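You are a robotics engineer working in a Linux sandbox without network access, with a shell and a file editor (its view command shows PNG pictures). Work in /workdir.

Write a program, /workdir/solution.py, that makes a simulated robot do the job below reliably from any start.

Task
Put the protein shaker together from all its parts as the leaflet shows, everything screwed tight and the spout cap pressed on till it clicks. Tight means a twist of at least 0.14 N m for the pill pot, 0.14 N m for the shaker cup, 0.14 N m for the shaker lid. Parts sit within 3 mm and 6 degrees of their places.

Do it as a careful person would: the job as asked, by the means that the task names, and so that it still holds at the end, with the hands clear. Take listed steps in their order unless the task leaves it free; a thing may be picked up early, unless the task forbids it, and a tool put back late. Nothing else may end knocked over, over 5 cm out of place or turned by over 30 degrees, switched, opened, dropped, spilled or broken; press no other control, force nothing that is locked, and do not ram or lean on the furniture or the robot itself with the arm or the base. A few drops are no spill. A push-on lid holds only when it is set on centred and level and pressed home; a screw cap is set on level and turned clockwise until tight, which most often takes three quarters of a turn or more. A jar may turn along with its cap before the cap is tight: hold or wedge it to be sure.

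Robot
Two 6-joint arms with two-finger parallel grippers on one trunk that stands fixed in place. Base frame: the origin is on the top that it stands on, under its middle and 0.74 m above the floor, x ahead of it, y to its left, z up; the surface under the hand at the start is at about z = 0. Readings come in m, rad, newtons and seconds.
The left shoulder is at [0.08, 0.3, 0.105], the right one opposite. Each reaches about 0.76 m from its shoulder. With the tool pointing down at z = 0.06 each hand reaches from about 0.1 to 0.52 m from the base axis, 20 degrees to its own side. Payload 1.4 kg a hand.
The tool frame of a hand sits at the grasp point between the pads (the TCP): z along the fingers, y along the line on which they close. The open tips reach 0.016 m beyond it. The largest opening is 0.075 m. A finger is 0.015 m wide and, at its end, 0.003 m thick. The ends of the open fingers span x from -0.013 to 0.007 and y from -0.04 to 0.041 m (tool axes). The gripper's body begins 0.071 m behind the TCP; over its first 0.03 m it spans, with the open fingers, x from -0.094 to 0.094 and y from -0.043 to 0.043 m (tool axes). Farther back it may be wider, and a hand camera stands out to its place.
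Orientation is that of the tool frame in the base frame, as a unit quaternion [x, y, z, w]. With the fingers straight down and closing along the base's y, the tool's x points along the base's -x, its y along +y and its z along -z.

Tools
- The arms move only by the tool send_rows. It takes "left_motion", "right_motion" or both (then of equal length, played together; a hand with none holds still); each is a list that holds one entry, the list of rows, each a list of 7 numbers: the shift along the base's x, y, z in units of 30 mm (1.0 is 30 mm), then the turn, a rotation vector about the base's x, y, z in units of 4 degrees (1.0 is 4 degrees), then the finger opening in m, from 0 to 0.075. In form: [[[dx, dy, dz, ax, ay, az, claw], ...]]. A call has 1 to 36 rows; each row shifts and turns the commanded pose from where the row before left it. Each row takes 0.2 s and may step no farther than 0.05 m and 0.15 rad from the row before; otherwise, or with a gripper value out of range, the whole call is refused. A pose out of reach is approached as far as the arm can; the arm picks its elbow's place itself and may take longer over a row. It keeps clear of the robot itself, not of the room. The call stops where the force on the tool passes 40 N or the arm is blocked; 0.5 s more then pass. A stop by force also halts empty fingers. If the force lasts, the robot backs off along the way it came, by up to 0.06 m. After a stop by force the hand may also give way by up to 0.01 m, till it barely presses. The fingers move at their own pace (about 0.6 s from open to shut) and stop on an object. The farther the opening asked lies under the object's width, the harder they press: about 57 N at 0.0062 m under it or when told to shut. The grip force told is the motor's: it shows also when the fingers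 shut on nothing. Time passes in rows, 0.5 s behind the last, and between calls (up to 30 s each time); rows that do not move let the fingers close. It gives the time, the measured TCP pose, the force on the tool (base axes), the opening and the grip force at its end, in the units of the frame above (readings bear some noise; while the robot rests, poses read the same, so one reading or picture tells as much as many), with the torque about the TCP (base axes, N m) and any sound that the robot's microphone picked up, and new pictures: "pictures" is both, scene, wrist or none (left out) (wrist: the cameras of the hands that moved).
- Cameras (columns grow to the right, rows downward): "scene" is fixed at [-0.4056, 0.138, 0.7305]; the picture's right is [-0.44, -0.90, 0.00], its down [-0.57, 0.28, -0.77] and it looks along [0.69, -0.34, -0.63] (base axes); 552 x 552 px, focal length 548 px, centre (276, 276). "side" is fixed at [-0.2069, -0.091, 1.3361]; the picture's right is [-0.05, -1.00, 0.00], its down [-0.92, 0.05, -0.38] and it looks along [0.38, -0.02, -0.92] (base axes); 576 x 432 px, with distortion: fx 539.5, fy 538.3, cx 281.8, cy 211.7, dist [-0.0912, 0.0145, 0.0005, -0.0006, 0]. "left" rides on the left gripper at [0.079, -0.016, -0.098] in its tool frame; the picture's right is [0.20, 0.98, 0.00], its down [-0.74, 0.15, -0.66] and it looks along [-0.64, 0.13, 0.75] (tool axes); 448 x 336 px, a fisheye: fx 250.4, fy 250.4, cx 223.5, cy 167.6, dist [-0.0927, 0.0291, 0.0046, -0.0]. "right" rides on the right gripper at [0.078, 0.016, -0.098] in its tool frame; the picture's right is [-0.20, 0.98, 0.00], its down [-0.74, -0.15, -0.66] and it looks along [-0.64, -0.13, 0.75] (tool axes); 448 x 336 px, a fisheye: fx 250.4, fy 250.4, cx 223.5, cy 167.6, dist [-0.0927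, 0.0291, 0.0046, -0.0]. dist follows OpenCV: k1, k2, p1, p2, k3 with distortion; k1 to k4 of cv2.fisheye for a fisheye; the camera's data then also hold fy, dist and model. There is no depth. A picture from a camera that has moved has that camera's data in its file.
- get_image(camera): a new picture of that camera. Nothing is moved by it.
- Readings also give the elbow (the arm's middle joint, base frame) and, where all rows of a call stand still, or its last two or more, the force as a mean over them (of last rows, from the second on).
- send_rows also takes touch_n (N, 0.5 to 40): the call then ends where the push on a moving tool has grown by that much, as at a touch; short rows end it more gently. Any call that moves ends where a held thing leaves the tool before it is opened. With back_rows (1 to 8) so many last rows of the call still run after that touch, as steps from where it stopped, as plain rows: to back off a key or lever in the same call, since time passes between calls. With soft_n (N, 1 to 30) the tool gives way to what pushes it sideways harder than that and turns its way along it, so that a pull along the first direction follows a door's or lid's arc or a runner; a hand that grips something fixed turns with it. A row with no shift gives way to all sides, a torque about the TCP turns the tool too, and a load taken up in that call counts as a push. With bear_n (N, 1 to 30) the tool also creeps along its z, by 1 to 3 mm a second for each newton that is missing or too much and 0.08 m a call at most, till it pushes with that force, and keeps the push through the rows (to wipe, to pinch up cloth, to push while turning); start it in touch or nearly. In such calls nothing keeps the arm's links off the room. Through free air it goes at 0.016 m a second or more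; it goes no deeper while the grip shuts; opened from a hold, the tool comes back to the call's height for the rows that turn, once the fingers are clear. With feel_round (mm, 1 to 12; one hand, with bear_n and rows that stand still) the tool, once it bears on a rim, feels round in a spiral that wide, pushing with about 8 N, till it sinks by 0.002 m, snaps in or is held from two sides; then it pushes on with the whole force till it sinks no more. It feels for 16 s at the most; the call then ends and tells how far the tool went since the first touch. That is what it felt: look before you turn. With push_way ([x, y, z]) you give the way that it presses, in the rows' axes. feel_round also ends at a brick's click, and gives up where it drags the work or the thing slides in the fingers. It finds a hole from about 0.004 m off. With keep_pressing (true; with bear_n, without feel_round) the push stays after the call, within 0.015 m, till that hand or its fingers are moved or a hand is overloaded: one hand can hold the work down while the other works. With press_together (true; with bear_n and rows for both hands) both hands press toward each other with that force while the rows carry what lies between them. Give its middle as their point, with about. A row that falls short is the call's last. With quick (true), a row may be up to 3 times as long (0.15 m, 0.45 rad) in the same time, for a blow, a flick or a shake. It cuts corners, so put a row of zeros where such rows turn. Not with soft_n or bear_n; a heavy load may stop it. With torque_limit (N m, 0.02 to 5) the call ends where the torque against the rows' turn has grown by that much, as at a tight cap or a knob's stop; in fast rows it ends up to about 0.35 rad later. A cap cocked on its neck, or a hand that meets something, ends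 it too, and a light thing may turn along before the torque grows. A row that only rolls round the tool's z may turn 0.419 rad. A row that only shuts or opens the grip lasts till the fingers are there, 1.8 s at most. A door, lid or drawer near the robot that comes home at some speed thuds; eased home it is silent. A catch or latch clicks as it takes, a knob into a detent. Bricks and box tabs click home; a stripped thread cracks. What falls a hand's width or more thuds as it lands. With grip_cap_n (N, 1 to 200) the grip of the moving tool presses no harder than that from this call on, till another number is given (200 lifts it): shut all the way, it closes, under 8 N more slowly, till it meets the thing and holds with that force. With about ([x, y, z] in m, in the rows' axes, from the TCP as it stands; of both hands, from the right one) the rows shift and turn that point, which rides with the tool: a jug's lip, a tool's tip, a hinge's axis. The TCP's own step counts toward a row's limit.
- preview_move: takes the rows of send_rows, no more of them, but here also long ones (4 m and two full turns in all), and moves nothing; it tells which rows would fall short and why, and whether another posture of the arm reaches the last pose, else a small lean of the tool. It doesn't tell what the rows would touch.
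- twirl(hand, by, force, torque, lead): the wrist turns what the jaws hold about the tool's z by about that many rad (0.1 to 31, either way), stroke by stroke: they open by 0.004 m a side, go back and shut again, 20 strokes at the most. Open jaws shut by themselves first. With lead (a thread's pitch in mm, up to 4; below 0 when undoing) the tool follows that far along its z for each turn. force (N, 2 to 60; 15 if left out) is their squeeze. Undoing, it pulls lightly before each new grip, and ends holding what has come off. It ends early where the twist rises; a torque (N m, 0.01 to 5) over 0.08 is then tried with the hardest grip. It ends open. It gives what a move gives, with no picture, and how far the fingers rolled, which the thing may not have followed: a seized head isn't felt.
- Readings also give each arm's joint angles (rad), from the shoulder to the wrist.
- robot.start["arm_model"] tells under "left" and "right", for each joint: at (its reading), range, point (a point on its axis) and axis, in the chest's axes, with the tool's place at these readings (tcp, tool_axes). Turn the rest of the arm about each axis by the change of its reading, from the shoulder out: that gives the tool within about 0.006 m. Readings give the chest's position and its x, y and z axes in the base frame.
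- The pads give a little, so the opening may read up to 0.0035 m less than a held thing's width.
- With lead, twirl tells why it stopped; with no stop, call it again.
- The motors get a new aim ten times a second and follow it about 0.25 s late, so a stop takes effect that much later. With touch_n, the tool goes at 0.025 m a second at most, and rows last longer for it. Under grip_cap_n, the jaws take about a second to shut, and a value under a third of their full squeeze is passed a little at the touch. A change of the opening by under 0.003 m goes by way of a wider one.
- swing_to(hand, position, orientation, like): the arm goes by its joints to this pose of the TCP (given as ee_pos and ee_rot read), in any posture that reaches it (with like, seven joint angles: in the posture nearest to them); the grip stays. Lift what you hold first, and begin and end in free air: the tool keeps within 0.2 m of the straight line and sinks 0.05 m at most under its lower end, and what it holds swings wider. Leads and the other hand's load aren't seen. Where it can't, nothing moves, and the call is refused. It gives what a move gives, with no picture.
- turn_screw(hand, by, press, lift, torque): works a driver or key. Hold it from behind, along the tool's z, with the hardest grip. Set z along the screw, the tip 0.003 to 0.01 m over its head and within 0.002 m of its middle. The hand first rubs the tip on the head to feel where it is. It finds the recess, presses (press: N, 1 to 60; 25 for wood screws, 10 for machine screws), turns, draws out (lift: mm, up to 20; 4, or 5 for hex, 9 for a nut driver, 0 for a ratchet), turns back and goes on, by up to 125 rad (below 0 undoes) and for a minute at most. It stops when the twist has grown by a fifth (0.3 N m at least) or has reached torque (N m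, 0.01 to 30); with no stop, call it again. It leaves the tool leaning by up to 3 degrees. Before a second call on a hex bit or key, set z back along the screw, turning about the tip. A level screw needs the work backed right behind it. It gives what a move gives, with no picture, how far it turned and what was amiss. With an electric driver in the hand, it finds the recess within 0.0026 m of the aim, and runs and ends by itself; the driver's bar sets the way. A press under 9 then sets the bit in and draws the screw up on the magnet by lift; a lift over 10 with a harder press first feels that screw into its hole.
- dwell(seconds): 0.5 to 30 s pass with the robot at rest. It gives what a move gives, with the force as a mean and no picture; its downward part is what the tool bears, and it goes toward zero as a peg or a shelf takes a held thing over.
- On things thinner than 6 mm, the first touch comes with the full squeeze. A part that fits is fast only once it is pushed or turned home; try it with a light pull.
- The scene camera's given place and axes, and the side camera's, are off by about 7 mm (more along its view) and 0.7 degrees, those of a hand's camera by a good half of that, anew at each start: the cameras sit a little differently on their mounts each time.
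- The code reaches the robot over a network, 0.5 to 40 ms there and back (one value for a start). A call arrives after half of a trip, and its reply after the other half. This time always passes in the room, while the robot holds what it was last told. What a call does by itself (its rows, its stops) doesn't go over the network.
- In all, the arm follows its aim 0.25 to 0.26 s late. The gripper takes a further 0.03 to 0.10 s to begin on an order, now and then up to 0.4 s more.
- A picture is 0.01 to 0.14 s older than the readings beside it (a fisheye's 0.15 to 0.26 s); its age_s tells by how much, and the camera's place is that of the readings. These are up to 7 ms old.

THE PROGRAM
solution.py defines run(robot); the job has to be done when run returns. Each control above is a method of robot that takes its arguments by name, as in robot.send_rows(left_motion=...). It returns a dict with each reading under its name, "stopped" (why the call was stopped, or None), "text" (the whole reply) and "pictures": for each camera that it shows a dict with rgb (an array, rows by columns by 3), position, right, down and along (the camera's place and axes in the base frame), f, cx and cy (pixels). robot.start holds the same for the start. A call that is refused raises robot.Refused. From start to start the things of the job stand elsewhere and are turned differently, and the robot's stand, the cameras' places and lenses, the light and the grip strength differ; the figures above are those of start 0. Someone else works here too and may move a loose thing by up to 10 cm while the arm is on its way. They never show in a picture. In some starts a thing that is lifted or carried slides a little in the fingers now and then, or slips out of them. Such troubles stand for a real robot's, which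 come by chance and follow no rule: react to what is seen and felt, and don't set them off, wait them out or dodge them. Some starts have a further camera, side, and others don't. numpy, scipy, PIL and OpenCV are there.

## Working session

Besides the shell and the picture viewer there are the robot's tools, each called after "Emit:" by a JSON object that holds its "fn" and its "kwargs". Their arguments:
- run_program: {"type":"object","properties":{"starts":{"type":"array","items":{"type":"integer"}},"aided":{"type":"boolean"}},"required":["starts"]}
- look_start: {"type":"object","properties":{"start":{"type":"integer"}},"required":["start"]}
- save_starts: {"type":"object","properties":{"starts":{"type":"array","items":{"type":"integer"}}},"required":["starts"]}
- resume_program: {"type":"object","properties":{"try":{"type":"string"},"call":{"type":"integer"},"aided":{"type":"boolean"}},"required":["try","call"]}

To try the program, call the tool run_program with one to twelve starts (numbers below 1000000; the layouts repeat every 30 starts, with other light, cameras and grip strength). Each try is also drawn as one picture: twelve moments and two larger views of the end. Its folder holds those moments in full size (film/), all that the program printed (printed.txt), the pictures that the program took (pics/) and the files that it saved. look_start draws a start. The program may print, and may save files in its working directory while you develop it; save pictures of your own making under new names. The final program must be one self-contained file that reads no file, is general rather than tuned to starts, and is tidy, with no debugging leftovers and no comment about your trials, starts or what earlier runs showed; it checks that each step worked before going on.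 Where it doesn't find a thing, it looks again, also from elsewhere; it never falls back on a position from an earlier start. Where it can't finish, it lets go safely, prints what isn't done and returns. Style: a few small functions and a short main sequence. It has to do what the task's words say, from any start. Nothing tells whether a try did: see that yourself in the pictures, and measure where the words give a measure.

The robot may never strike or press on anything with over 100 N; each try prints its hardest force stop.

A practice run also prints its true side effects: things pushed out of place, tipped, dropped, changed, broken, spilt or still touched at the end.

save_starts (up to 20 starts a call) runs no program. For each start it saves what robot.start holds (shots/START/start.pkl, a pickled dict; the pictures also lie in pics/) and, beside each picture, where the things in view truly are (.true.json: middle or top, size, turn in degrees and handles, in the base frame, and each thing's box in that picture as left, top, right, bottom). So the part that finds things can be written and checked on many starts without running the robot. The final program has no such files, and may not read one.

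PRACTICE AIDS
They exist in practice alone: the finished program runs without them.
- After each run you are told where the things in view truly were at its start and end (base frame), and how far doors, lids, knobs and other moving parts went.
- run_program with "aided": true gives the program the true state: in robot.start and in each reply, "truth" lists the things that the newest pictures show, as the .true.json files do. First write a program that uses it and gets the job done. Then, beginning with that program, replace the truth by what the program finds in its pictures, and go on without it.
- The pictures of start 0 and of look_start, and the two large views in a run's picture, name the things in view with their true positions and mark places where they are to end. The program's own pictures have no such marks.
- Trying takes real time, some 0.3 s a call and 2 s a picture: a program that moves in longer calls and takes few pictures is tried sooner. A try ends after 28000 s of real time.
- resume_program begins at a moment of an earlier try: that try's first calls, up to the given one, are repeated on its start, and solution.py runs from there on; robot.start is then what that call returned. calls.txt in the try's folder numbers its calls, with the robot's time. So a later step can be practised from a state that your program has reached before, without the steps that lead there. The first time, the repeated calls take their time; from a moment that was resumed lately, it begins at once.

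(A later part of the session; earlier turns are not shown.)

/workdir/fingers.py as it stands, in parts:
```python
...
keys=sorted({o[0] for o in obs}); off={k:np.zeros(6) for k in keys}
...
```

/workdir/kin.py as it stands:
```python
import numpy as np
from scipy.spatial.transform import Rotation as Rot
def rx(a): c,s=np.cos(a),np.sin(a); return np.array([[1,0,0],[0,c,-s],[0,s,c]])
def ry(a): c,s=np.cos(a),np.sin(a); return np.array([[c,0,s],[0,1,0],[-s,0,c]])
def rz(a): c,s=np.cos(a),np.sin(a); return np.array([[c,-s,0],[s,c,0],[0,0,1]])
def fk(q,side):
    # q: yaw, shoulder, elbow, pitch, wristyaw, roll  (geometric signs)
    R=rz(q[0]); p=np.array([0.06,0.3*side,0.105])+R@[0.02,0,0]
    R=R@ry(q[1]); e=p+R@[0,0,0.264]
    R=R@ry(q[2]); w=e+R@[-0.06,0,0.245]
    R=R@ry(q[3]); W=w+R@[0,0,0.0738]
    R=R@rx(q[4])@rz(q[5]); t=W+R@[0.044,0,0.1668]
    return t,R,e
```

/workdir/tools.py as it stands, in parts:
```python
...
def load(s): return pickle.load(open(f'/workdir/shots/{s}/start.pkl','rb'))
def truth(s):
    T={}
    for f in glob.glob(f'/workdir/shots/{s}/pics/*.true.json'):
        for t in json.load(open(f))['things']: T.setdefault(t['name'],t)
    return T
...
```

```bash
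cd /workdir && cat src/kin.py src/vis.py exp_core.py e.py tools.py
```

```text
import numpy as np, cv2
from scipy.spatial.transform import Rotation as Rot
def rx(a): c,s=np.cos(a),np.sin(a); return np.array([[1,0,0],[0,c,-s],[0,s,c]])
def ry(a): c,s=np.cos(a),np.sin(a); return np.array([[c,0,s],[0,1,0],[-s,0,c]])
def rz(a): c,s=np.cos(a),np.sin(a); return np.array([[c,-s,0],[s,c,0],[0,0,1]])
def ori(az,tilt): return rz(np.radians(az))@ry(np.radians(180-tilt))
LO=np.array([-2.5,-1.536,0.3,-1.536,-1.536,-2.059]); HI=np.array([2.5,2.059,3.054,1.536,1.536,2.059])
def fk(q,side):
    R=rz(q[0]); p=np.array([0.06,0.3*side,0.1053])+R@[0.02,0,0]
    R=R@ry(q[1]); e=p+R@[0,0,0.264]
    R=R@ry(q[2]); w=e+R@[-0.06,0,0.245]
    R=R@ry(q[3]); W=w+R@[0,0,0.0738]
    R=R@rx(q[4])@rz(q[5])
    return W+R@[0.044,0,0.1668],R
def ik(p,R,side,margin=0.03):
    W=p-R@[0.044,0,0.1668]-[0.06,0.3*side,0.1053]
    yaw=np.arctan2(W[1],W[0]); M=rz(-yaw)@R
    phi=np.arctan2(M[0,2],M[2,2]); phi+=2*np.pi*(phi<-1)
    r=np.hypot(W[0],W[1])-0.02-0.0738*np.sin(phi); z=W[2]-0.0738*np.cos(phi)
    c=(r*r+z*z-0.264**2-0.25224**2)/(2*0.264*0.25224)
    if abs(c)>=1: return None
    g=np.arccos(c); q1=np.arctan2(r,z)-np.arctan2(0.25224*np.sin(g),0.264+0.25224*c)
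    q=np.array([yaw,q1,g+0.2402,phi-q1-g-0.2402,-np.arcsin(M[1,2]),np.arctan2(M[1,0],M[1,1])])
    return q if np.all(q>LO+margin) and np.all(q<HI-margin) else None
def joints(r,h):
    a=r[h+'_joint angles']; s=-1 if h=='left' else 1
    return np.array([s*a[0],a[1],a[3],a[4],s*(a[5]-np.pi/2),s*a[6]])
def rotvec(v): return Rot.from_rotvec(v).as_matrix()

class View:
    """One picture with its lens and its camera's place."""
    def __init__(self, pic):
        self.pic, self.rgb = pic, pic['rgb']
        self.p = np.array(pic['position'], float)
        u, _, vt = np.linalg.svd(np.array([pic['right'], pic['down'], pic['along']]).T)
        self.R = u @ vt
        self.f = np.array([pic['f'], pic.get('fy', pic['f'])])
        self.c = np.array([pic['cx'], pic['cy']], float)
        self.k = np.array(pic.get('dist', np.zeros(5)), float)
        self.fisheye = pic.get('model') == 'fisheye'
        self.img = cv2.GaussianBlur(self.rgb.astype(np.float32), (0, 0), 0.6)
        self.gx = cv2.Sobel(self.img, cv2.CV_32F, 1, 0, scale=1 / 8)
        self.gy = cv2.Sobel(self.img, cv2.CV_32F, 0, 1, scale=1 / 8)
        self.noise = float(np.median(np.linalg.norm(self.gx, axis=2))) + 0.3
        self.free = np.ones(self.rgb.shape[:2], np.uint8)
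        self.free[:2] = self.free[-2:] = self.free[:, :2] = self.free[:, -2:] = 0

    def project(self, P):
        v = (P - self.p) @ self.R
        r, k = np.hypot(v[..., 0], v[..., 1]) + 1e-12, self.k
        if self.fisheye:
            t = np.arctan2(r, v[..., 2])
            d = t * (1 + k[0] * t**2 + k[1] * t**4 + k[2] * t**6 + k[3] * t**8)
        else:
            t = r / np.maximum(v[..., 2], 1e-3)
            s = np.minimum(t, 1.0)
            d = t * (1 + k[0] * s**2 + k[1] * s**4)
        return v[..., :2] * (d / r)[..., None] * self.f + self.c

    def rays(self, uv):
        x = (np.asarray(uv, float) - self.c) / self.f
        d, k = np.linalg.norm(x, axis=-1) + 1e-12, self.k
        t = d.copy()
        for _ in range(8):
            t = d / (1 + k[0] * t**2 + k[1] * t**4 + self.fisheye * k[2] * t**6)
        t = t if self.fisheye else np.arctan(t)
        return np.concatenate([x * (np.sin(t) / d)[..., None], np.cos(t)[..., None]], -1) @ self.R.T

    def at(self, img, uv, smooth=True):
        m = np.asarray(uv, np.float32).reshape(len(uv), -1, 2)
        out = cv2.remap(img, m, None, cv2.INTER_LINEAR if smooth else cv2.INTER_NEAREST)
        return out.reshape(uv.shape[:-1] + img.shape[2:])

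    def edge(self, uv, n):
        """Strength of the picture's edge across the unit normals n."""
        gx, gy = self.at(self.gx, uv), self.at(self.gy, uv)
        across = np.linalg.norm(gx * n[..., :1] + gy * n[..., 1:], axis=-1)
        along = np.linalg.norm(gy * n[..., :1] - gx * n[..., 1:], axis=-1)
        return np.maximum(across - along, 0)

class Shape:
    """Upright tubes (r in, r out, z0, z1[, x]) and radial plates (angle, r0, r1, half width, z0, z1), in mm."""
    def __init__(self, tubes, plates=()):
        self.tubes = np.array([list(t) + [0] * (5 - len(t)) for t in tubes]) / 1000
        self.plates = [(rz(np.radians(a)), np.array([r0, -w, z0]) / 1000, np.array([r1, w, z1]) / 1000)
                       for a, r0, r1, w, z0, z1 in plates]
        self.radius, self.height = self.tubes[0, 1], max([self.tubes[:, 3].max()] + [b[2] for _, _, b in self.plates])
        self.round = not self.plates and not self.tubes[:, 4].any()

    def hides(self, P, eye, gap=0.0003):
        """Whether the shape lies between the points P and the eye."""
        d = eye - P
        d = np.where(np.abs(d) < 1e-9, 1e-9, d)
        hit = np.zeros(len(P), bool)
        for r0, r1, z0, z1, x in self.tubes:
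            ta, tb = (z0 + gap - P[:, 2]) / d[:, 2], (z1 - gap - P[:, 2]) / d[:, 2]
            t0, t1 = np.maximum(np.minimum(ta, tb), 0), np.minimum(np.maximum(ta, tb), 1)
            a = P[:, :2] - [x, 0]
            tm = np.clip(-(a * d[:, :2]).sum(1) / (d[:, :2]**2).sum(1), t0, t1)
            ra, rb, rm = (np.linalg.norm(a + t[:, None] * d[:, :2], axis=1) for t in (t0, t1, tm))
            hit |= (t0 < t1) & (rm < r1 - gap) & (np.maximum(ra, rb) > r0 + gap * (r0 > 0))
        for A, lo, hi in self.plates:
            ta, tb = (lo + gap - P @ A) / (d @ A + 1e-12), (hi - gap - P @ A) / (d @ A + 1e-12)
            hit |= np.maximum(np.minimum(ta, tb).max(1), 0) < np.minimum(np.maximum(ta, tb).min(1), 1)
        return hit

    def lines(self, eye, step):
        """Points and tangents along all rims, corners and outlines, as seen from the eye."""
        P, T = [], []
        def line(a, b):
            n = int(np.linalg.norm(b - a) / step) + 1
            P.append(a + (b - a) * ((np.arange(n) + 0.5) / n)[:, None])
            T.append(np.tile((b - a) / np.linalg.norm(b - a), (n, 1)))
        for r0, r1, z0, z1, x in self.tubes:
            for r, z in ((r1, z0), (r1, z1), (r0, z1), (r0, z0)):
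                if r > 0:
                    a = np.linspace(0, 2 * np.pi, int(2 * np.pi * r / step) + 4, endpoint=False)
                    P.append(np.c_[x + r * np.cos(a), r * np.sin(a), np.full(len(a), z)])
                    T.append(np.c_[-np.sin(a), np.cos(a), 0 * a])
            far = np.hypot(eye[0] - x, eye[1])
            for s in (-1, 1) if far > r1 else ():
                a = np.arctan2(eye[1], eye[0] - x) + s * np.arccos(r1 / far)
                line(*(np.array([x + r1 * np.cos(a), r1 * np.sin(a), z]) for z in (z0, z1)))
        for A, lo, hi in self.plates:
            for axis, u, v in np.ndindex(3, 2, 2):
                a = np.where(np.roll([0, u, v], axis), hi, lo)
                line(A @ a, A @ np.where(np.arange(3) == axis, hi, a))
        return np.vstack(P), np.vstack(T)

def outline(view, shape, p, R, others=(), pixels=3.0):
    """The visible edges of a shape at a pose: points, pixels and normals in the picture."""
    eye = (view.p - p) @ R
    P, T = shape.lines(eye, pixels * np.linalg.norm(eye - [0, 0, shape.height / 2]) / view.f[0])
    keep = ~shape.hides(P, eye)
    P, T = P @ R.T + p, T @ R.T
    for other, q, Q in others:
        keep &= ~other.hides((P - q) @ Q, (view.p - q) @ Q, -0.001)
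    uv = view.project(P)
    keep &= view.at(view.free, uv, False) > 0
    t = view.project(P[keep] + 1e-4 * T[keep]) - uv[keep]
    return P[keep], uv[keep], np.c_[-t[:, 1], t[:, 0]] / (np.linalg.norm(t, axis=1)[:, None] + 1e-12)

def jacobian(view, P, n, pivot):
    """Pixels along n per shift and per turn about the pivot."""
    uv = view.project(P)
    J = np.stack([((view.project(P + 1e-5 * e) - uv) * n).sum(1) / 1e-5 for e in np.eye(3)], 1)
    return np.c_[J, np.cross(P - pivot, J)]

def match(view, uv, n, reach):
    """Offset to the best edge along each normal, and its weight."""
    s = np.arange(-reach - 0.5, reach + 0.6, 0.5)
    g = view.edge(uv[:, None] + s[:, None] * n[:, None], n[:, None])
    peak = (g[:, 1:-1] >= g[:, :-2]) & (g[:, 1:-1] > g[:, 2:])
    worth = peak * g[:, 1:-1]**2 / (g[:, 1:-1]**2 + (4 * view.noise)**2)
    k, i = np.argmax(worth * np.exp(-(s[1:-1] / reach)**2), 1), np.arange(len(uv))
    a, b, c = g[i, k], g[i, k + 1], g[i, k + 2]
    return s[k + 1] + np.clip(0.25 * (a - c) / (a - 2 * b + c - 1e-9), -0.25, 0.25), worth[i, k]
import pickle, re
np.set_printoptions(precision=4,suppress=True,linewidth=200)
LOG=[]; QUIET=[False]
class Arm:
    def __init__(s,robot,h):
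        s.robot=robot;s.h=h;s.r=robot.start;s.w=0.075 if s.r[h+'_grasp_force']<2 else 0.0;s.sync();s.side=1 if h=='left' else -1
    def meas(s): return np.array(s.r[s.h+'_ee_pos']),Rot.from_quat(s.r[s.h+'_ee_rot']).as_matrix()
    def sync(s): s.p,s.R=s.meas()
    def az(s,c): return np.degrees(np.arctan2(c[1]-0.3*s.side,c[0]-0.06))
    def note(s,r,tag=''):
        s.r=r; r['tag']=tag; r['hand']=s.h; LOG.append(r); q,Q=s.meas(); h=s.h
        x=[l for l in r['text'].split('\n') if not l.startswith(('left_','right_','chest','time','right joints','left joints','truth'))]
        if x or not QUIET[0]: print(f"#{len(LOG)} {h[0]} {tag} p",q,'e',np.round((q-s.p)*1e3,1),np.round(np.degrees(Rot.from_matrix(Q@s.R.T).as_rotvec()),1),'F',r[h+'_force'],r[h+'_ft_torque'],'w',r[h+'_width'],r[h+'_grasp_force'],*x)
    def rows(s,rows,tag='',**kw):
        r=s.robot.send_rows(**{s.h+'_motion':[rows]},**kw); s.note(r,tag)
        if r['stopped'] or 'out of reach' in r['text']: s.sync()
        return r
    def path(s,poses,hold=0,tag='',**kw):
        rows=[]
        for p,R in poses:
            rows.append(list((p-s.p)/0.03)+list(np.degrees(Rot.from_matrix(R@s.R.T).as_rotvec())/4)+[s.w]); s.p,s.R=p,R
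        rows+=[[0]*6+[s.w]]*hold
        while len(rows)>36: s.rows(rows[:30]); rows=rows[30:]
        return s.rows(rows,tag,**kw)
    def go(s,p=None,R=None,w=None,step=0.03,astep=0.12,**kw):
        p=s.p if p is None else np.array(p,float); R=s.R if R is None else R
        if w is not None: s.w=w
        d=p-s.p; rv=Rot.from_matrix(R@s.R.T).as_rotvec()
        n=int(max(1,np.ceil(np.linalg.norm(d)/step),np.ceil(np.linalg.norm(rv)/astep)))
        return s.path([(s.p+d*k/n,Rot.from_rotvec(rv*k/n).as_matrix()@s.R) for k in range(1,n+1)],**kw)
    def jgo(s,p,R,w=None,**kw):
        if w is not None: s.w=w
        a=ik(s.p,s.R,s.side,-0.1); b=ik(np.array(p,float),R,s.side)
        if b is None: print('no ik',p); return None
        n=int(np.ceil(np.abs(b-a).sum()/0.12))+1
        while True:
            P=[fk(a+(b-a)*k/n,s.side) for k in range(n+1)]
            if max(np.linalg.norm(u[0]-v[0]) for u,v in zip(P,P[1:]))<0.04: break
            n+=1
        return s.path(P[1:],**kw)
    def grip(s,w,**kw):
        s.w=w; return s.rows([[0]*6+[w]],'grip',**kw)
def tr(r): return {t['name']:t for t in r['truth']}
def show(r,*names):
    T=tr(r); print('      ',' | '.join(f"{n} {T[n]['centre']} yaw {T[n]['yaw']} tilt {T[n]['tilt']} z {T[n]['foot_top_z']}" for n in names if n in T)); return T
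def save():
    pickle.dump(LOG,open('log.pkl','wb'))
def run(robot):
    QUIET[0]=True
    A=Arm(robot,'right'); B=Arm(robot,'left'); T=tr(robot.start); robot.start['tag']='start'; LOG.append(robot.start)
    def park(X,az): X.jgo([0.06+0.24*np.cos(np.radians(az)),0.3*X.side+0.24*np.sin(np.radians(az)),0.24],ori(az,30))
    park(A,0); park(B,-20)
    c=np.array(T['pill pot']['centre'])
    for X in (A,B):
        az=X.az(c); park(X,az)
        for th,z,back,psis in ((0,0.1,0,(0,-95,-50,50,95,0)),(30,0.1,0,(0,-45,45)),(48,0.1,0.03,(0,-30,30)),(62,0.125,0.09,(0,)),(30,0.23,0.03,(0,-45,45)),(15,0.2,0,(0,-30,30))):
            for ps in psis:
                u=rz(np.radians(az+ps))[:,0]
                X.jgo(np.array([c[0],c[1],z])-back*u,ori(az+ps,th),pictures='wrist',tag='cal',hold=1)
        park(X,az); park(X,-20*X.side)
    save()
import pickle, json, numpy as np, cv2, glob, os
from PIL import Image
def load(s): return pickle.load(open(f'/workdir/shots/{s}/start.pkl','rb'))
def truth(s):
    T={}
    for f in glob.glob(f'/workdir/shots/{s}/pics/*.true.json'):
        for t in json.load(open(f))['things']: T.setdefault(t['name'],t)
    return T
def sheet(ims,cols,fn,scale=1.0):
    h=max(i.shape[0] for i in ims); w=max(i.shape[1] for i in ims)
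    rows=(len(ims)+cols-1)//cols
    S=np.zeros((rows*h,cols*w,3),np.uint8)
    for k,i in enumerate(ims):
        S[(k//cols)*h:(k//cols)*h+i.shape[0],(k%cols)*w:(k%cols)*w+i.shape[1]]=i
    if scale!=1: S=cv2.resize(S,None,fx=scale,fy=scale,interpolation=cv2.INTER_CUBIC if scale>1 else cv2.INTER_AREA)
    Image.fromarray(S).save(fn)
def log(run): return pickle.load(open(f'/workdir/runs/{run}/log.pkl','rb'))
def crop(im,c,h,s):
    M=np.array([[s,0,s*(h-c[0])],[0,s,s*(h-c[1])]],float)
    return cv2.warpAffine(im,M,(int(2*h*s),int(2*h*s)),flags=cv2.INTER_CUBIC)
def gam(im,g=0.7): return (255*(im/255.)**g).astype(np.uint8)
```

```bash
cd /workdir && cat dims.py fingers.py room.py && python3 -c "
from tools import *
s=load(4); print(s.keys()); print({k:(v if k!='rgb' else v.shape) for k,v in s['pictures']['right'].items()}); print(truth(4))"
```

```text
import sys
from tools import *
exec(open('src/kin.py').read()); exec(open('src/vis.py').read())
np.set_printoptions(precision=2,suppress=True,linewidth=200)
def draw(view,uvs,c,h=64,s=4,cols=((255,255,0),(255,0,255),(0,255,255))):
    im=gam(crop(view.rgb,c,h,s)).copy()
    for uv,col in zip(uvs,cols):
        for u in (uv-c+h)*s: cv2.circle(im,(int(round(u[0])),int(round(u[1]))),1,col,-1)
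    return im
def fit0(view,shape,p,R,sp=0.01,sr=0.06):
    P,uv,n=outline(view,shape,p,R)
    sh=np.stack(np.meshgrid(np.arange(-24,25),np.arange(-24,25)),-1).reshape(-1,2)
    best=(-1,)
    mid=uv.mean(0)
    for sc in (0.92,0.96,1,1.04,1.08):
        g=view.edge((mid+(uv-mid)*sc)[:,None]+sh,n[:,None]); S=(g/(g+6*view.noise)).mean(0)
        if S.max()>best[0]: best=(S.max(),sh[S.argmax()],sc)
    c=P.mean(0); d=np.linalg.norm(c-view.p)
    p=p+view.p+view.rays(view.project(c)+best[1])*d/best[2]-c
    x=np.zeros(6); L=np.diag([sp**-2]*3+[sr**-2]*2+[0.3**-2])
    for reach in (4,3,3,2,2,1.5,1.5,1.5):
        P,uv,n=outline(view,shape,p,R); piv=P.mean(0)
        o,w=match(view,uv,n,reach); J=jacobian(view,P,n,piv); dx=np.zeros(6)
        for k in range(3):
            ww=w/(1+((o-J@dx)/(reach/3))**2)
            dx=np.linalg.solve(J.T@(J*ww[:,None])+L,J.T@(ww*o)-L@x)
        x+=dx; Q=rotvec(dx[3:]); p=piv+Q@(p-piv)+dx[:3]; R=Q@R
    return p,R,w.mean()
M={
'powder pot':(lambda d:Shape([(d[0],29,0,d[1]),(d[0],d[2],d[1],d[4]),(0,d[0],0,d[3])]),[23.5,40,25.3,2.5,49]),
'pill pot':(lambda d:Shape([(d[0],29,0,d[1]),(d[0],d[2],d[1],d[4]),(0,d[0],0,d[3])]),[23.5,29,25.3,12,38]),
'shaker cup':(lambda d:Shape([(d[0],29,0,d[1]),(d[0],d[2],d[1],162),(d[4],d[0],d[3]-3,d[3])]),[23.5,145,25.3,153,20]),
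'shaker lid':(lambda d:Shape([(d[0],29,0,d[1]),(d[0],d[2],d[1],d[3])]),[9,15,11.5,32]),
'spout cap':(lambda d:Shape([(0,15,0,d[0])]),[20]),
'carry loop':(lambda d:Shape([(d[0],29.5,0,d[4]),(d[1],d[2],0,d[4],d[3])]),[26,11,15,40.5,8]),
'mixing grid':(lambda d:Shape([(d[0],22,0,d[1]),(0,d[2],0,d[3])]),[19,2.5,5.5,20]),
'pill divider':(lambda d:Shape([(0,d[0],0,d[4])],[(a,d[0],d[1],d[2],0,d[3]) for a in (0,120,240)]),[5.5,22.3,1,13,24.5]),
'powder scoop':(lambda d:Shape([(d[0],18,0,d[1]),(0,d[0],0,2)],[(0,d[2],d[3],d[4],d[1],43)]),[15.5,20,15,18,5]),
}
OFF={'carry loop':0.013,'pill divider':0.005}
if __name__=='__main__':
  ims=[]; DATA=[]
  for name,(mk,d) in M.items():
    d=np.array(d,float); obs=[]
    for run in ('008_start4','008_start34'):
      for r in log(run):
        if r['tag']==name and r.get('pictures'):
            t=[t for t in r['truth'] if t['name']==name][0]; v=View(r['pictures']['right'])
            c=np.array(t['centre'])*[1,1,0]; best=None
            for da in ((0,) if mk(d).round else (0,180,90,-90,60)):
                R=rz(np.radians(t['yaw']+da)); p0=c-R[:,0]*OFF.get(name,0)
                f=fit0(v,mk(d),p0,R)
                if best is None or f[2]>best[2]: best=f+(da,p0)
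            obs.append([v,best[0],best[1],r,run,best[4]])
            if not mk(d).round: print('da',best[3],end=' ')
    for it in range(6):
        H=np.eye(len(d))*4; b=np.zeros(len(d)); sol=[]
        for o_ in obs:
            v,p,R=o_[:3]; sh=mk(d); eye=(v.p-p)@R; st=2*np.linalg.norm(eye)/250
            P,T=sh.lines(eye,st); keep=~sh.hides(P,eye); W=P@R.T+p; uv=v.project(W); keep&=v.at(v.free,uv,False)>0
            t=v.project(W+1e-4*T@R.T)-uv; n=np.c_[-t[:,1],t[:,0]]/np.linalg.norm(t,axis=1)[:,None]
            Jd=[]
            for k in range(len(d)):
                P2,_=mk(d+1e-5*np.eye(len(d))[k]).lines(eye,st)
                Jd.append(((v.project(P2@R.T+p)-uv)*n).sum(1)/1e-5)
            Jd=np.array(Jd).T[keep]; W,uv,n=W[keep],uv[keep],n[keep]; piv=W.mean(0)
            o,w=match(v,uv,n,2.5 if it<3 else 1.5); w=w/(1+(o/0.8)**2); J=jacobian(v,W,n,piv)
            A=np.linalg.inv(J.T@(J*w[:,None])+np.diag([1e3]*3+[100]*3)); B=J.T@(Jd*w[:,None]); g=J.T@(w*o)
            H+=Jd.T@(Jd*w[:,None])-B.T@A@B; b+=Jd.T@(w*o)-B.T@A@g; sol.append((A,B,g,piv))
        dd=np.linalg.solve(H,b); d+=dd
        for o_,(A,B,g,piv) in zip(obs,sol):
            dx=A@(g-B@dd); Q=rotvec(dx[3:]); o_[1]=piv+Q@(o_[1]-piv)+dx[:3]; o_[2]=Q@o_[2]
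    print(name,d)
    for k,(v,p,R,r,run,p0) in enumerate(obs):
        top=np.array([0,0,mk(d).height-0.01])
        print('   ',run[4:],'dp',(p+R@top-p0-top)*1e3,'tilt',np.degrees(R[:2,2]),joints(r,'right'))
        if k in (1,len(obs)-1): _,uv,_=outline(v,mk(d),p,R); ims.append(draw(v,[uv],v.project(p+top),64,2.5))
  sheet(ims,6,'v/a.png')
from dims import *
def toolview(r,h):
    v=View(r['pictures'][h]); p=np.array(r[h+'_ee_pos']); R=Rot.from_quat(r[h+'_ee_rot']).as_matrix()
    v.p=(v.p-p)@R; v.R=R.T@v.R; return v
S=[load(s) for s in range(30)]
for h in ('left','right'):
    P=np.array([toolview(r,h).p for r in S]); print(h,P.mean(0)*1e3,P.std(0)*1e3,[round(r['pictures'][h]['f']) for r in S[:8]], [r[h+'_width'] for r in S[:4]])
L=log('008_start4')
ro=[r for r in L if r['tag']=='open'][0]; rc=[r for r in L if r['tag']=='w0.025'][0]
vo,vc=toolview(ro,'right'),toolview(rc,'right'); wo,wc=ro['right_width'],rc['right_width']
X=np.array([(7.4,21,-45),(7.5,7.5,-14),(7.5,5.2,-3),(7.2,2.7,14),(5,0.3,16),(-5,0,14.5),(-45,0.5,-30)])/1e3
obs=[]
for k,r in enumerate(S):
    for h in ('left','right'): obs.append(((k,h),toolview(r,h),r[h+'_width'],1 if h=='right' else -1))
for run,k in (('008_start4',4),('008_start34',34)):
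    for r in log(run):
        if r['tag'] in ('open','w0.05','w0.025','L') and r.get('pictures'): h=r['hand']; obs.append(((k,h),toolview(r,h),r[h+'_width'],1 if h=='right' else -1))
keys=sorted({o[0] for o in obs}); off={k:np.zeros(6) for k in keys}
def pts(X,w,m):
    P=[];T=[];I=[];U=[];Sg=[]
    for sg in (-1,1):
      for i,(a,b) in enumerate(zip(X,X[1:])):
        n=int(np.linalg.norm(b-a)/0.001)+1; u=(np.arange(n)+0.5)/n
        P.append((a+(b-a)*u[:,None]+[0,w/2,0])*[1,sg,1]); T.append(np.tile((b-a)*[1,sg,1],(len(u),1))); I+=[i]*len(u); U+=list(u)
    return np.vstack(P),np.vstack(T),np.array(I),np.array(U)
def geom(v,w,m,x):
    P,T,I,U=pts(X,w,m); P=P@rotvec(x[3:]).T+x[:3]; uv=v.project(P); t=v.project(P+1e-3*T)-uv
    return P,uv,np.c_[-t[:,1],t[:,0]]/np.linalg.norm(t,axis=1)[:,None],I,U
g=np.stack(np.meshgrid(*[np.arange(-0.011,0.0111,0.001)]*3),-1).reshape(-1,3)
done=set()
for k,v,w,m in obs[::-1]:
    if k in done or w<0.07: continue
    done.add(k); P,uv,n,I,U=geom(v,w,m,off[k]); P,n=P[::3],n[::3]
    e=v.edge(v.project(P[None]+g[:,None]),n[None]); off[k][:3]=g[(e/(e+6*v.noise)).mean(1).argmax()]
for it in range(22):
    N=X.size; H=np.eye(N+6*len(keys))*0; b=np.zeros(len(H)); H[:N,:N]=np.eye(N)*3e6; res=[]
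    for k,v,w,m in obs:
        P,uv,n,I,U=geom(v,w,m,off[k]); o,wt=match(v,uv,n,3 if it<6 else 2); wt=wt/(1+(o/0.7)**2)*(1 if k[0] not in (4,34) else 3)*0.3
        Jp=jacobian(v,P,n,0); J=np.zeros((len(P),len(H))); j=N+6*keys.index(k); J[:,j:j+6]=Jp
        for e,uu in ((0,1-U),(1,U)):
            for c in range(3): J[np.arange(len(P)),I*3+e*3+c]=Jp[:,c]*uu*(np.sign(P[:,1]) if c==1 else 1)
        H+=J.T@(J*wt[:,None]); b+=J.T@(wt*o); res.append(np.median(np.abs(o)))
    for i,k in enumerate(keys):
        j=N+6*i; Lm=np.array([0.004**-2]*3+[0.005**-2]*3); H[j:j+6,j:j+6]+=np.diag(Lm); b[j:j+6]-=Lm*off[k]
    d=np.linalg.solve(H,b); X=X+d[:N].reshape(X.shape)
    for i,k in enumerate(keys): off[k]+=d[N+6*i:N+6*i+6]
pickle.dump(off,open('off.pkl','wb'));print(np.round(X*1e3,1)); print('res',np.array(res))
for h in ('left','right'):
    O=np.array([off[k] for k in keys if k[1]==h]); print(h,O.mean(0)*1e3,O.std(0)*1e3)
print(off[(4,'right')]*1e3,off[(34,'right')]*1e3)
ims=[]
for k,v,w,m in [obs[i] for i in (0,1,12,-1,-6,-8)]: ims.append(draw(v,[geom(v,w,m,off[k])[1]],np.array([224,150]),90,3))
sheet(ims,3,'v/a.png',0.85)
from dims import *
ims=[]
for s in (0,8,9,17,21,25):
    d=load(s); g=np.stack(np.meshgrid(np.arange(1.0,-0.5,-0.0028),np.arange(0.9,-0.9,-0.0028),[0.],indexing='ij'),-1)[:,:,0]
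    v=View(d['pictures']['side']); a=v.at(v.rgb,v.project(g)); v=View(d['pictures']['scene']); b=v.at(v.rgb,v.project(g))
    im=gam(np.where(a.sum(2,keepdims=True)>0,a,b)).copy()
    for y in (-0.3,0,0.3): cv2.circle(im,(int((0.9-y)/0.0028),int((1-0.06*(y!=0))/0.0028)),4,(255,0,0),-1)
    for k in np.arange(-0.4,1,0.2):
        for m in np.arange(-0.8,0.9,0.2): cv2.circle(im,(int((0.9-m)/0.0028),int((1-k)/0.0028)),1,(255,255,0),-1)
    ims.append(im)
sheet(ims,3,'v/a.png',0.95)
dict_keys(['stopped', 'text', 'time', 'left_ee_pos', 'left_ee_rot', 'left_force', 'left_ft_torque', 'left_width', 'left_grasp_force', 'left_joint angles', 'left_elbow', 'right_ee_pos', 'right_ee_rot', 'right_force', 'right_ft_torque', 'right_width', 'right_grasp_force', 'right_joint angles', 'right_elbow', 'chest position', 'chest axes', 'pictures', 'arm_model'])
{'position': array([ 0.3196, -0.2814,  0.2277]), 'right': array([0.2081, 0.9781, 0.0024]), 'down': array([ 0.7348, -0.158 ,  0.6597]), 'along': array([ 0.6456, -0.1355, -0.7516]), 'f': 250.4, 'cx': 223.5, 'cy': 167.6, 'fy': 250.4, 'dist': array([-0.0927,  0.0291,  0.0046, -0.    ]), 'model': 'fisheye', 'age_s': 0.185, 'rgb': (336, 448, 3)}
{'powder pot': {'name': 'powder pot', 'centre': [0.359, -0.123, 0.025], 'size': [0.058, 0.058, 0.049], 'yaw': -166.0, 'tilt': 0, 'foot_top_z': [0.0, 0.049], 'box': [276, 146, 299, 172]}, 'powder scoop': {'name': 'powder scoop', 'centre': [0.441, -0.208, 0.022], 'size': [0.036, 0.036, 0.043], 'yaw': 38.0, 'tilt': 0, 'foot_top_z': [0.0, 0.043], 'box': [323, 140, 336, 157]}, 'pill divider': {'name': 'pill divider', 'centre': [0.087, -0.089, 0.012], 'size': [0.039, 0.034, 0.024], 'yaw': 60.0, 'tilt': 0, 'foot_top_z': [0.0, 0.025], 'box': [220, 233, 235, 246]}, 'carry loop': {'name': 'carry loop', 'centre':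 [0.513, -0.154, 0.004], 'size': [0.085, 0.059, 0.008], 'yaw': -172.0, 'tilt': 0, 'foot_top_z': [0.0, 0.008], 'box': [315, 105, 336, 134]}, 'mixing grid': {'name': 'mixing grid', 'centre': [0.276, -0.175, 0.01], 'size': [0.044, 0.043, 0.02], 'yaw': -145.0, 'tilt': 0, 'foot_top_z': [0.0, 0.02], 'box': [282, 188, 298, 205]}, 'pill pot': {'name': 'pill pot', 'centre': [0.292, -0.041, 0.019], 'size': [0.058, 0.058, 0.038], 'yaw': 173.0, 'tilt': 0, 'foot_top_z': [0.0, 0.038], 'box': [238, 154, 260, 178]}, 'shaker cup': {'name': 'shaker cup', 'centre': [0.252, -0.427, 0.081], 'size': [0.058, 0.058, 0.162], 'yaw': -76.0, 'tilt': 0, 'foot_top_z': [0.0, 0.162], 'box': [358, 232, 395, 261]}, 'shaker lid': {'name': 'shaker lid', 'centre': [0.405, -0.288, 0.016], 'size': [0.058, 0.058, 0.032], 'yaw': -116.0, 'tilt': 0, 'foot_top_z': [0.0, 0.032], 'box': [338, 164, 349, 178]}, 'spout cap': {'name': 'spout cap', 'centre': [0.185, -0.096, 0.01], 'size': [0.03, 0.03, 0.02], 'yaw': 129.0, 'tilt': 0, 'foot_top_z': [0.0, 0.02], 'box': [241, 205, 253, 217]}, 'red day pod': {'name': 'red day pod', 'centre': [0.544, -0.482, 0.014], 'size': [0.032, 0.05, 0.028], 'yaw': -41.0, 'tilt': 0, 'foot_top_z': [0.0, 0.028], 'box': [426, 152, 447, 176]}, 'green day pod': {'name': 'green day pod', 'centre': [0.602, -0.424, 0.014], 'size': [0.032, 0.05, 0.028], 'yaw': -48.0, 'tilt': 0, 'foot_top_z': [0.0, 0.028], 'box': [417, 126, 436, 148]}, 'blue day pod': {'name': 'blue day pod', 'centre': [0.66, -0.366, 0.014], 'size': [0.032, 0.05, 0.028], 'yaw': -39.0, 'tilt': 0, 'foot_top_z': [0.0, 0.028], 'box': [411, 98, 426, 121]}, 'leaflet': {'name': 'leaflet', 'centre': [0.522, 0.083, 0.133], 'size': [0.42, 0.193, 0.265], 'yaw': -45.0, 'tilt': 0, 'foot_top_z': [0.0, 0.265], 'box': [145, -19, 333, 130]}, 'yellow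 day pod': {'name': 'yellow day pod', 'centre': [0.593, -0.531, 0.014], 'size': [0.032, 0.05, 0.028], 'yaw': -43.0, 'tilt': 0, 'foot_top_z': [0.0, 0.028], 'box': [450, 146, 471, 169]}, 'purple day pod': {'name': 'purple day pod', 'centre': [0.651, -0.473, 0.014], 'size': [0.032, 0.05, 0.028], 'yaw': -47.0, 'tilt': 0, 'foot_top_z': [0.0, 0.028], 'box': [440, 119, 460, 142]}, 'pink day pod': {'name': 'pink day pod', 'centre': [0.709, -0.415, 0.014], 'size': [0.032, 0.05, 0.028], 'yaw': -42.0, 'tilt': 0, 'foot_top_z': [0.0, 0.028], 'box': [429, 92, 450, 115]}}
```

View /workdir/start0/pics/000_scene.png

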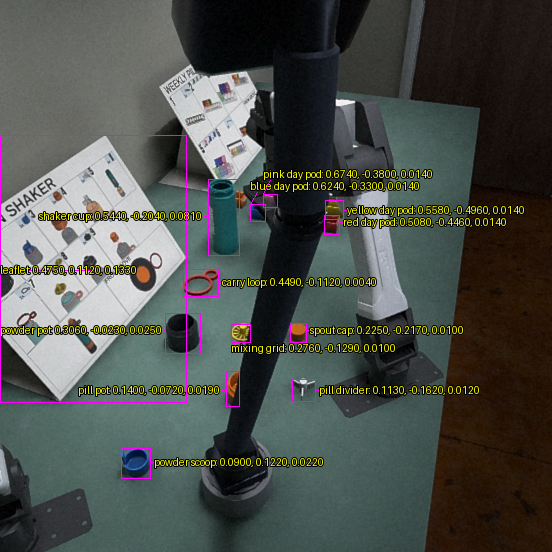

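Emit:
{"fn": "run_program", "kwargs": {"starts": [4,34,64], "aided": true}}

```text
start 4: the program ran to its end; ended at 172 s after 41 calls; force stops 0; side effects: none; picture: runs/009_start4/film.png
truly, at the start (base frame, m): powder pot middle [0.359, -0.123, 0.025], turned -166.0 degrees; powder scoop middle [0.441, -0.208, 0.022], turned 38.0 degrees; pill divider middle [0.087, -0.089, 0.012], turned 60.0 degrees; carry loop middle [0.513, -0.154, 0.004], turned -172.0 degrees; mixing grid middle [0.276, -0.175, 0.01], turned -145.0 degrees; pill pot middle [0.292, -0.041, 0.019], turned 173.0 degrees; shaker cup middle [0.252, -0.427, 0.081], turned -76.0 degrees; shaker lid middle [0.405, -0.288, 0.016], turned -116.0 degrees; spout cap middle [0.185, -0.096, 0.01], turned 129.0 degrees; red day pod middle [0.544, -0.482, 0.014], turned -41.0 degrees; green day pod middle [0.602, -0.424, 0.014], turned -48.0 degrees; blue day pod middle [0.66, -0.366, 0.014], turned -39.0 degrees; leaflet middle [0.522, 0.083, 0.133], turned -45.0 degrees; yellow day pod middle [0.593, -0.531, 0.014], turned -43.0 degrees; purple day pod middle [0.651, -0.473, 0.014], turned -47.0 degrees; pink day pod middle [0.709, -0.415, 0.014], turned -42.0 degrees
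truly, at the end (base frame, m): powder pot middle [0.359, -0.123, 0.025], turned -166.0 degrees; powder scoop middle [0.441, -0.208, 0.022], turned 38.0 degrees; pill divider middle [0.087, -0.089, 0.012], turned 60.0 degrees; carry loop middle [0.513, -0.154, 0.004], turned -172.0 degrees; mixing grid middle [0.276, -0.175, 0.01], turned -145.0 degrees; pill pot middle [0.292, -0.041, 0.019], turned 173.0 degrees; shaker cup middle [0.252, -0.427, 0.081], turned -76.0 degrees; shaker lid middle [0.405, -0.288, 0.016], turned -116.0 degrees; spout cap middle [0.185, -0.096, 0.01], turned 129.0 degrees; leaflet middle [0.522, 0.083, 0.133], turned -45.0 degrees; red day pod middle [0.544, -0.482, 0.014], turned -41.0 degrees; green day pod middle [0.602, -0.424, 0.014], turned -48.0 degrees
no ik [ 0.292 -0.041  0.1  ]
#28 l cal p [ 0.2929 -0.0407  0.1013] e [0.9 0.3 1.3] [ -0.3  -0.  -40.3] F [-1.9, 4.4, -0.2] [-0.04, -0.03, -0.01] w 0.075 0.1 left hand out of reach, approached as far as the arm can: row 3 (row 3: the arm would meet the other arm; short by 0.0 m and 0.07 rad)
#29 l cal p [ 0.2929 -0.0407  0.1013] e [0.9 0.3 1.3] [  -0.2   -0.3 -140.3] F [-2.0, 3.4, -1.0] [-0.01, 0.01, -0.04] w 0.075 0.1 left hand out of reach, approached as far as the arm can: row 1 (row 1: the arm would meet the other arm; short by 0.004 m and 0.087 rad)
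no ik [ 0.292 -0.041  0.1  ]
no ik [ 0.292 -0.041  0.2  ]
no ik [ 0.292 -0.041  0.2  ]
no ik [ 0.292 -0.041  0.2  ]

start 34: the program ran to its end; ended at 172 s after 41 calls; force stops 0; side effects: none; picture: runs/009_start34/film.png
truly, at the start (base frame, m): powder pot middle [0.359, -0.123, 0.025], turned -166.0 degrees; powder scoop middle [0.441, -0.208, 0.022], turned 38.0 degrees; pill divider middle [0.087, -0.089, 0.012], turned 60.0 degrees; carry loop middle [0.513, -0.154, 0.004], turned -172.0 degrees; mixing grid middle [0.276, -0.175, 0.01], turned -145.0 degrees; pill pot middle [0.292, -0.041, 0.019], turned 173.0 degrees; shaker cup middle [0.252, -0.427, 0.081], turned -76.0 degrees; shaker lid middle [0.405, -0.288, 0.016], turned -116.0 degrees; spout cap middle [0.185, -0.096, 0.01], turned 129.0 degrees; red day pod middle [0.544, -0.482, 0.014], turned -41.0 degrees; green day pod middle [0.602, -0.424, 0.014], turned -48.0 degrees; blue day pod middle [0.66, -0.366, 0.014], turned -39.0 degrees; leaflet middle [0.522, 0.083, 0.133], turned -45.0 degrees; yellow day pod middle [0.593, -0.531, 0.014], turned -43.0 degrees; purple day pod middle [0.651, -0.473, 0.014], turned -47.0 degrees; pink day pod middle [0.709, -0.415, 0.014], turned -42.0 degrees
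truly, at the end (base frame, m): powder pot middle [0.359, -0.123, 0.025], turned -166.0 degrees; powder scoop middle [0.441, -0.208, 0.022], turned 38.0 degrees; pill divider middle [0.087, -0.089, 0.012], turned 60.0 degrees; carry loop middle [0.513, -0.154, 0.004], turned -172.0 degrees; mixing grid middle [0.276, -0.175, 0.01], turned -145.0 degrees; pill pot middle [0.292, -0.041, 0.019], turned 173.0 degrees; shaker cup middle [0.252, -0.427, 0.081], turned -76.0 degrees; shaker lid middle [0.405, -0.288, 0.016], turned -116.0 degrees; spout cap middle [0.185, -0.096, 0.01], turned 129.0 degrees; leaflet middle [0.522, 0.083, 0.133], turned -45.0 degrees; red day pod middle [0.544, -0.482, 0.014], turned -41.0 degrees; green day pod middle [0.602, -0.424, 0.014], turned -48.0 degrees
no ik [ 0.292 -0.041  0.1  ]
#28 l cal p [ 0.2925 -0.0422  0.1009] e [ 0.5 -1.2  0.9] [ -0.3  -0.2 -42.9] F [-2.3, 3.7, -1.0] [0.01, -0.01, -0.01] w 0.0749 0.1 left hand out of reach, approached as far as the arm can: row 2 (row 2: the arm would meet the other arm; short by 0.001 m and 0.07 rad)
#29 l cal p [ 0.293  -0.0408  0.1003] e [1.  0.2 0.3] [  -0.    -0.4 -141.7] F [1.0, -0.7, 1.1] [0.02, -0.06, 0.0] w 0.0749 0.0 left hand out of reach, approached as far as the arm can: row 1 (row 1: the arm would meet the other arm; short by 0.003 m and 0.07 rad)
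no ik [ 0.292 -0.041  0.1  ]
no ik [ 0.292 -0.041  0.2  ]
no ik [ 0.292 -0.041  0.2  ]
no ik [ 0.292 -0.041  0.2  ]

start 64: the program ran to its end; ended at 174 s after 41 calls; force stops 0; side effects: none; picture: runs/009_start64/film.png
truly, at the start (base frame, m): powder pot middle [0.359, -0.123, 0.025], turned -166.0 degrees; powder scoop middle [0.441, -0.208, 0.022], turned 38.0 degrees; pill divider middle [0.087, -0.089, 0.012], turned 60.0 degrees; carry loop middle [0.513, -0.154, 0.004], turned -172.0 degrees; mixing grid middle [0.276, -0.175, 0.01], turned -145.0 degrees; pill pot middle [0.292, -0.041, 0.019], turned 173.0 degrees; shaker cup middle [0.252, -0.427, 0.081], turned -76.0 degrees; shaker lid middle [0.405, -0.288, 0.016], turned -116.0 degrees; spout cap middle [0.185, -0.096, 0.01], turned 129.0 degrees; red day pod middle [0.544, -0.482, 0.014], turned -41.0 degrees; green day pod middle [0.602, -0.424, 0.014], turned -48.0 degrees; blue day pod middle [0.66, -0.366, 0.014], turned -39.0 degrees; leaflet middle [0.522, 0.083, 0.133], turned -45.0 degrees; yellow day pod middle [0.593, -0.531, 0.014], turned -43.0 degrees; purple day pod middle [0.651, -0.473, 0.014], turned -47.0 degrees; pink day pod middle [0.709, -0.415, 0.014], turned -42.0 degrees
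truly, at the end (base frame, m): powder pot middle [0.359, -0.123, 0.025], turned -166.0 degrees; powder scoop middle [0.441, -0.208, 0.022], turned 38.0 degrees; pill divider middle [0.087, -0.089, 0.012], turned 60.0 degrees; carry loop middle [0.513, -0.154, 0.004], turned -172.0 degrees; mixing grid middle [0.276, -0.175, 0.01], turned -145.0 degrees; pill pot middle [0.387, -0.029, 0.019], turned 174.0 degrees; shaker cup middle [0.252, -0.427, 0.081], turned -76.0 degrees; shaker lid middle [0.405, -0.288, 0.016], turned -116.0 degrees; spout cap middle [0.185, -0.096, 0.01], turned 129.0 degrees; leaflet middle [0.522, 0.083, 0.133], turned -45.0 degrees; red day pod middle [0.544, -0.482, 0.014], turned -41.0 degrees; green day pod middle [0.602, -0.424, 0.014], turned -48.0 degrees
no ik [ 0.292 -0.041  0.1  ]
#28 l cal p [ 0.2936 -0.0411  0.0998] e [ 1.6 -0.1 -0.2] [ -0.4  -0.1 -41.6] F [-2.4, 3.3, -0.7] [0.0, -0.03, -0.03] w 0.075 0.1 left hand out of reach, approached as far as the arm can: row 2 (row 2: the arm would meet the other arm; short by 0.001 m and 0.07 rad)
#29 l cal p [ 0.2935 -0.0411  0.1   ] e [ 1.5 -0.1  0. ] [  -0.    -0.3 -140.4] F [0.4, -0.5, 0.8] [0.02, 0.0, -0.02] w 0.075 0.0 left hand out of reach, approached as far as the arm can: row 1 (row 1: the arm would meet the other arm; short by 0.003 m and 0.07 rad)
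no ik [ 0.292 -0.041  0.1  ]
no ik [ 0.292 -0.041  0.2  ]
no ik [ 0.292 -0.041  0.2  ]
no ik [ 0.292 -0.041  0.2  ]
```

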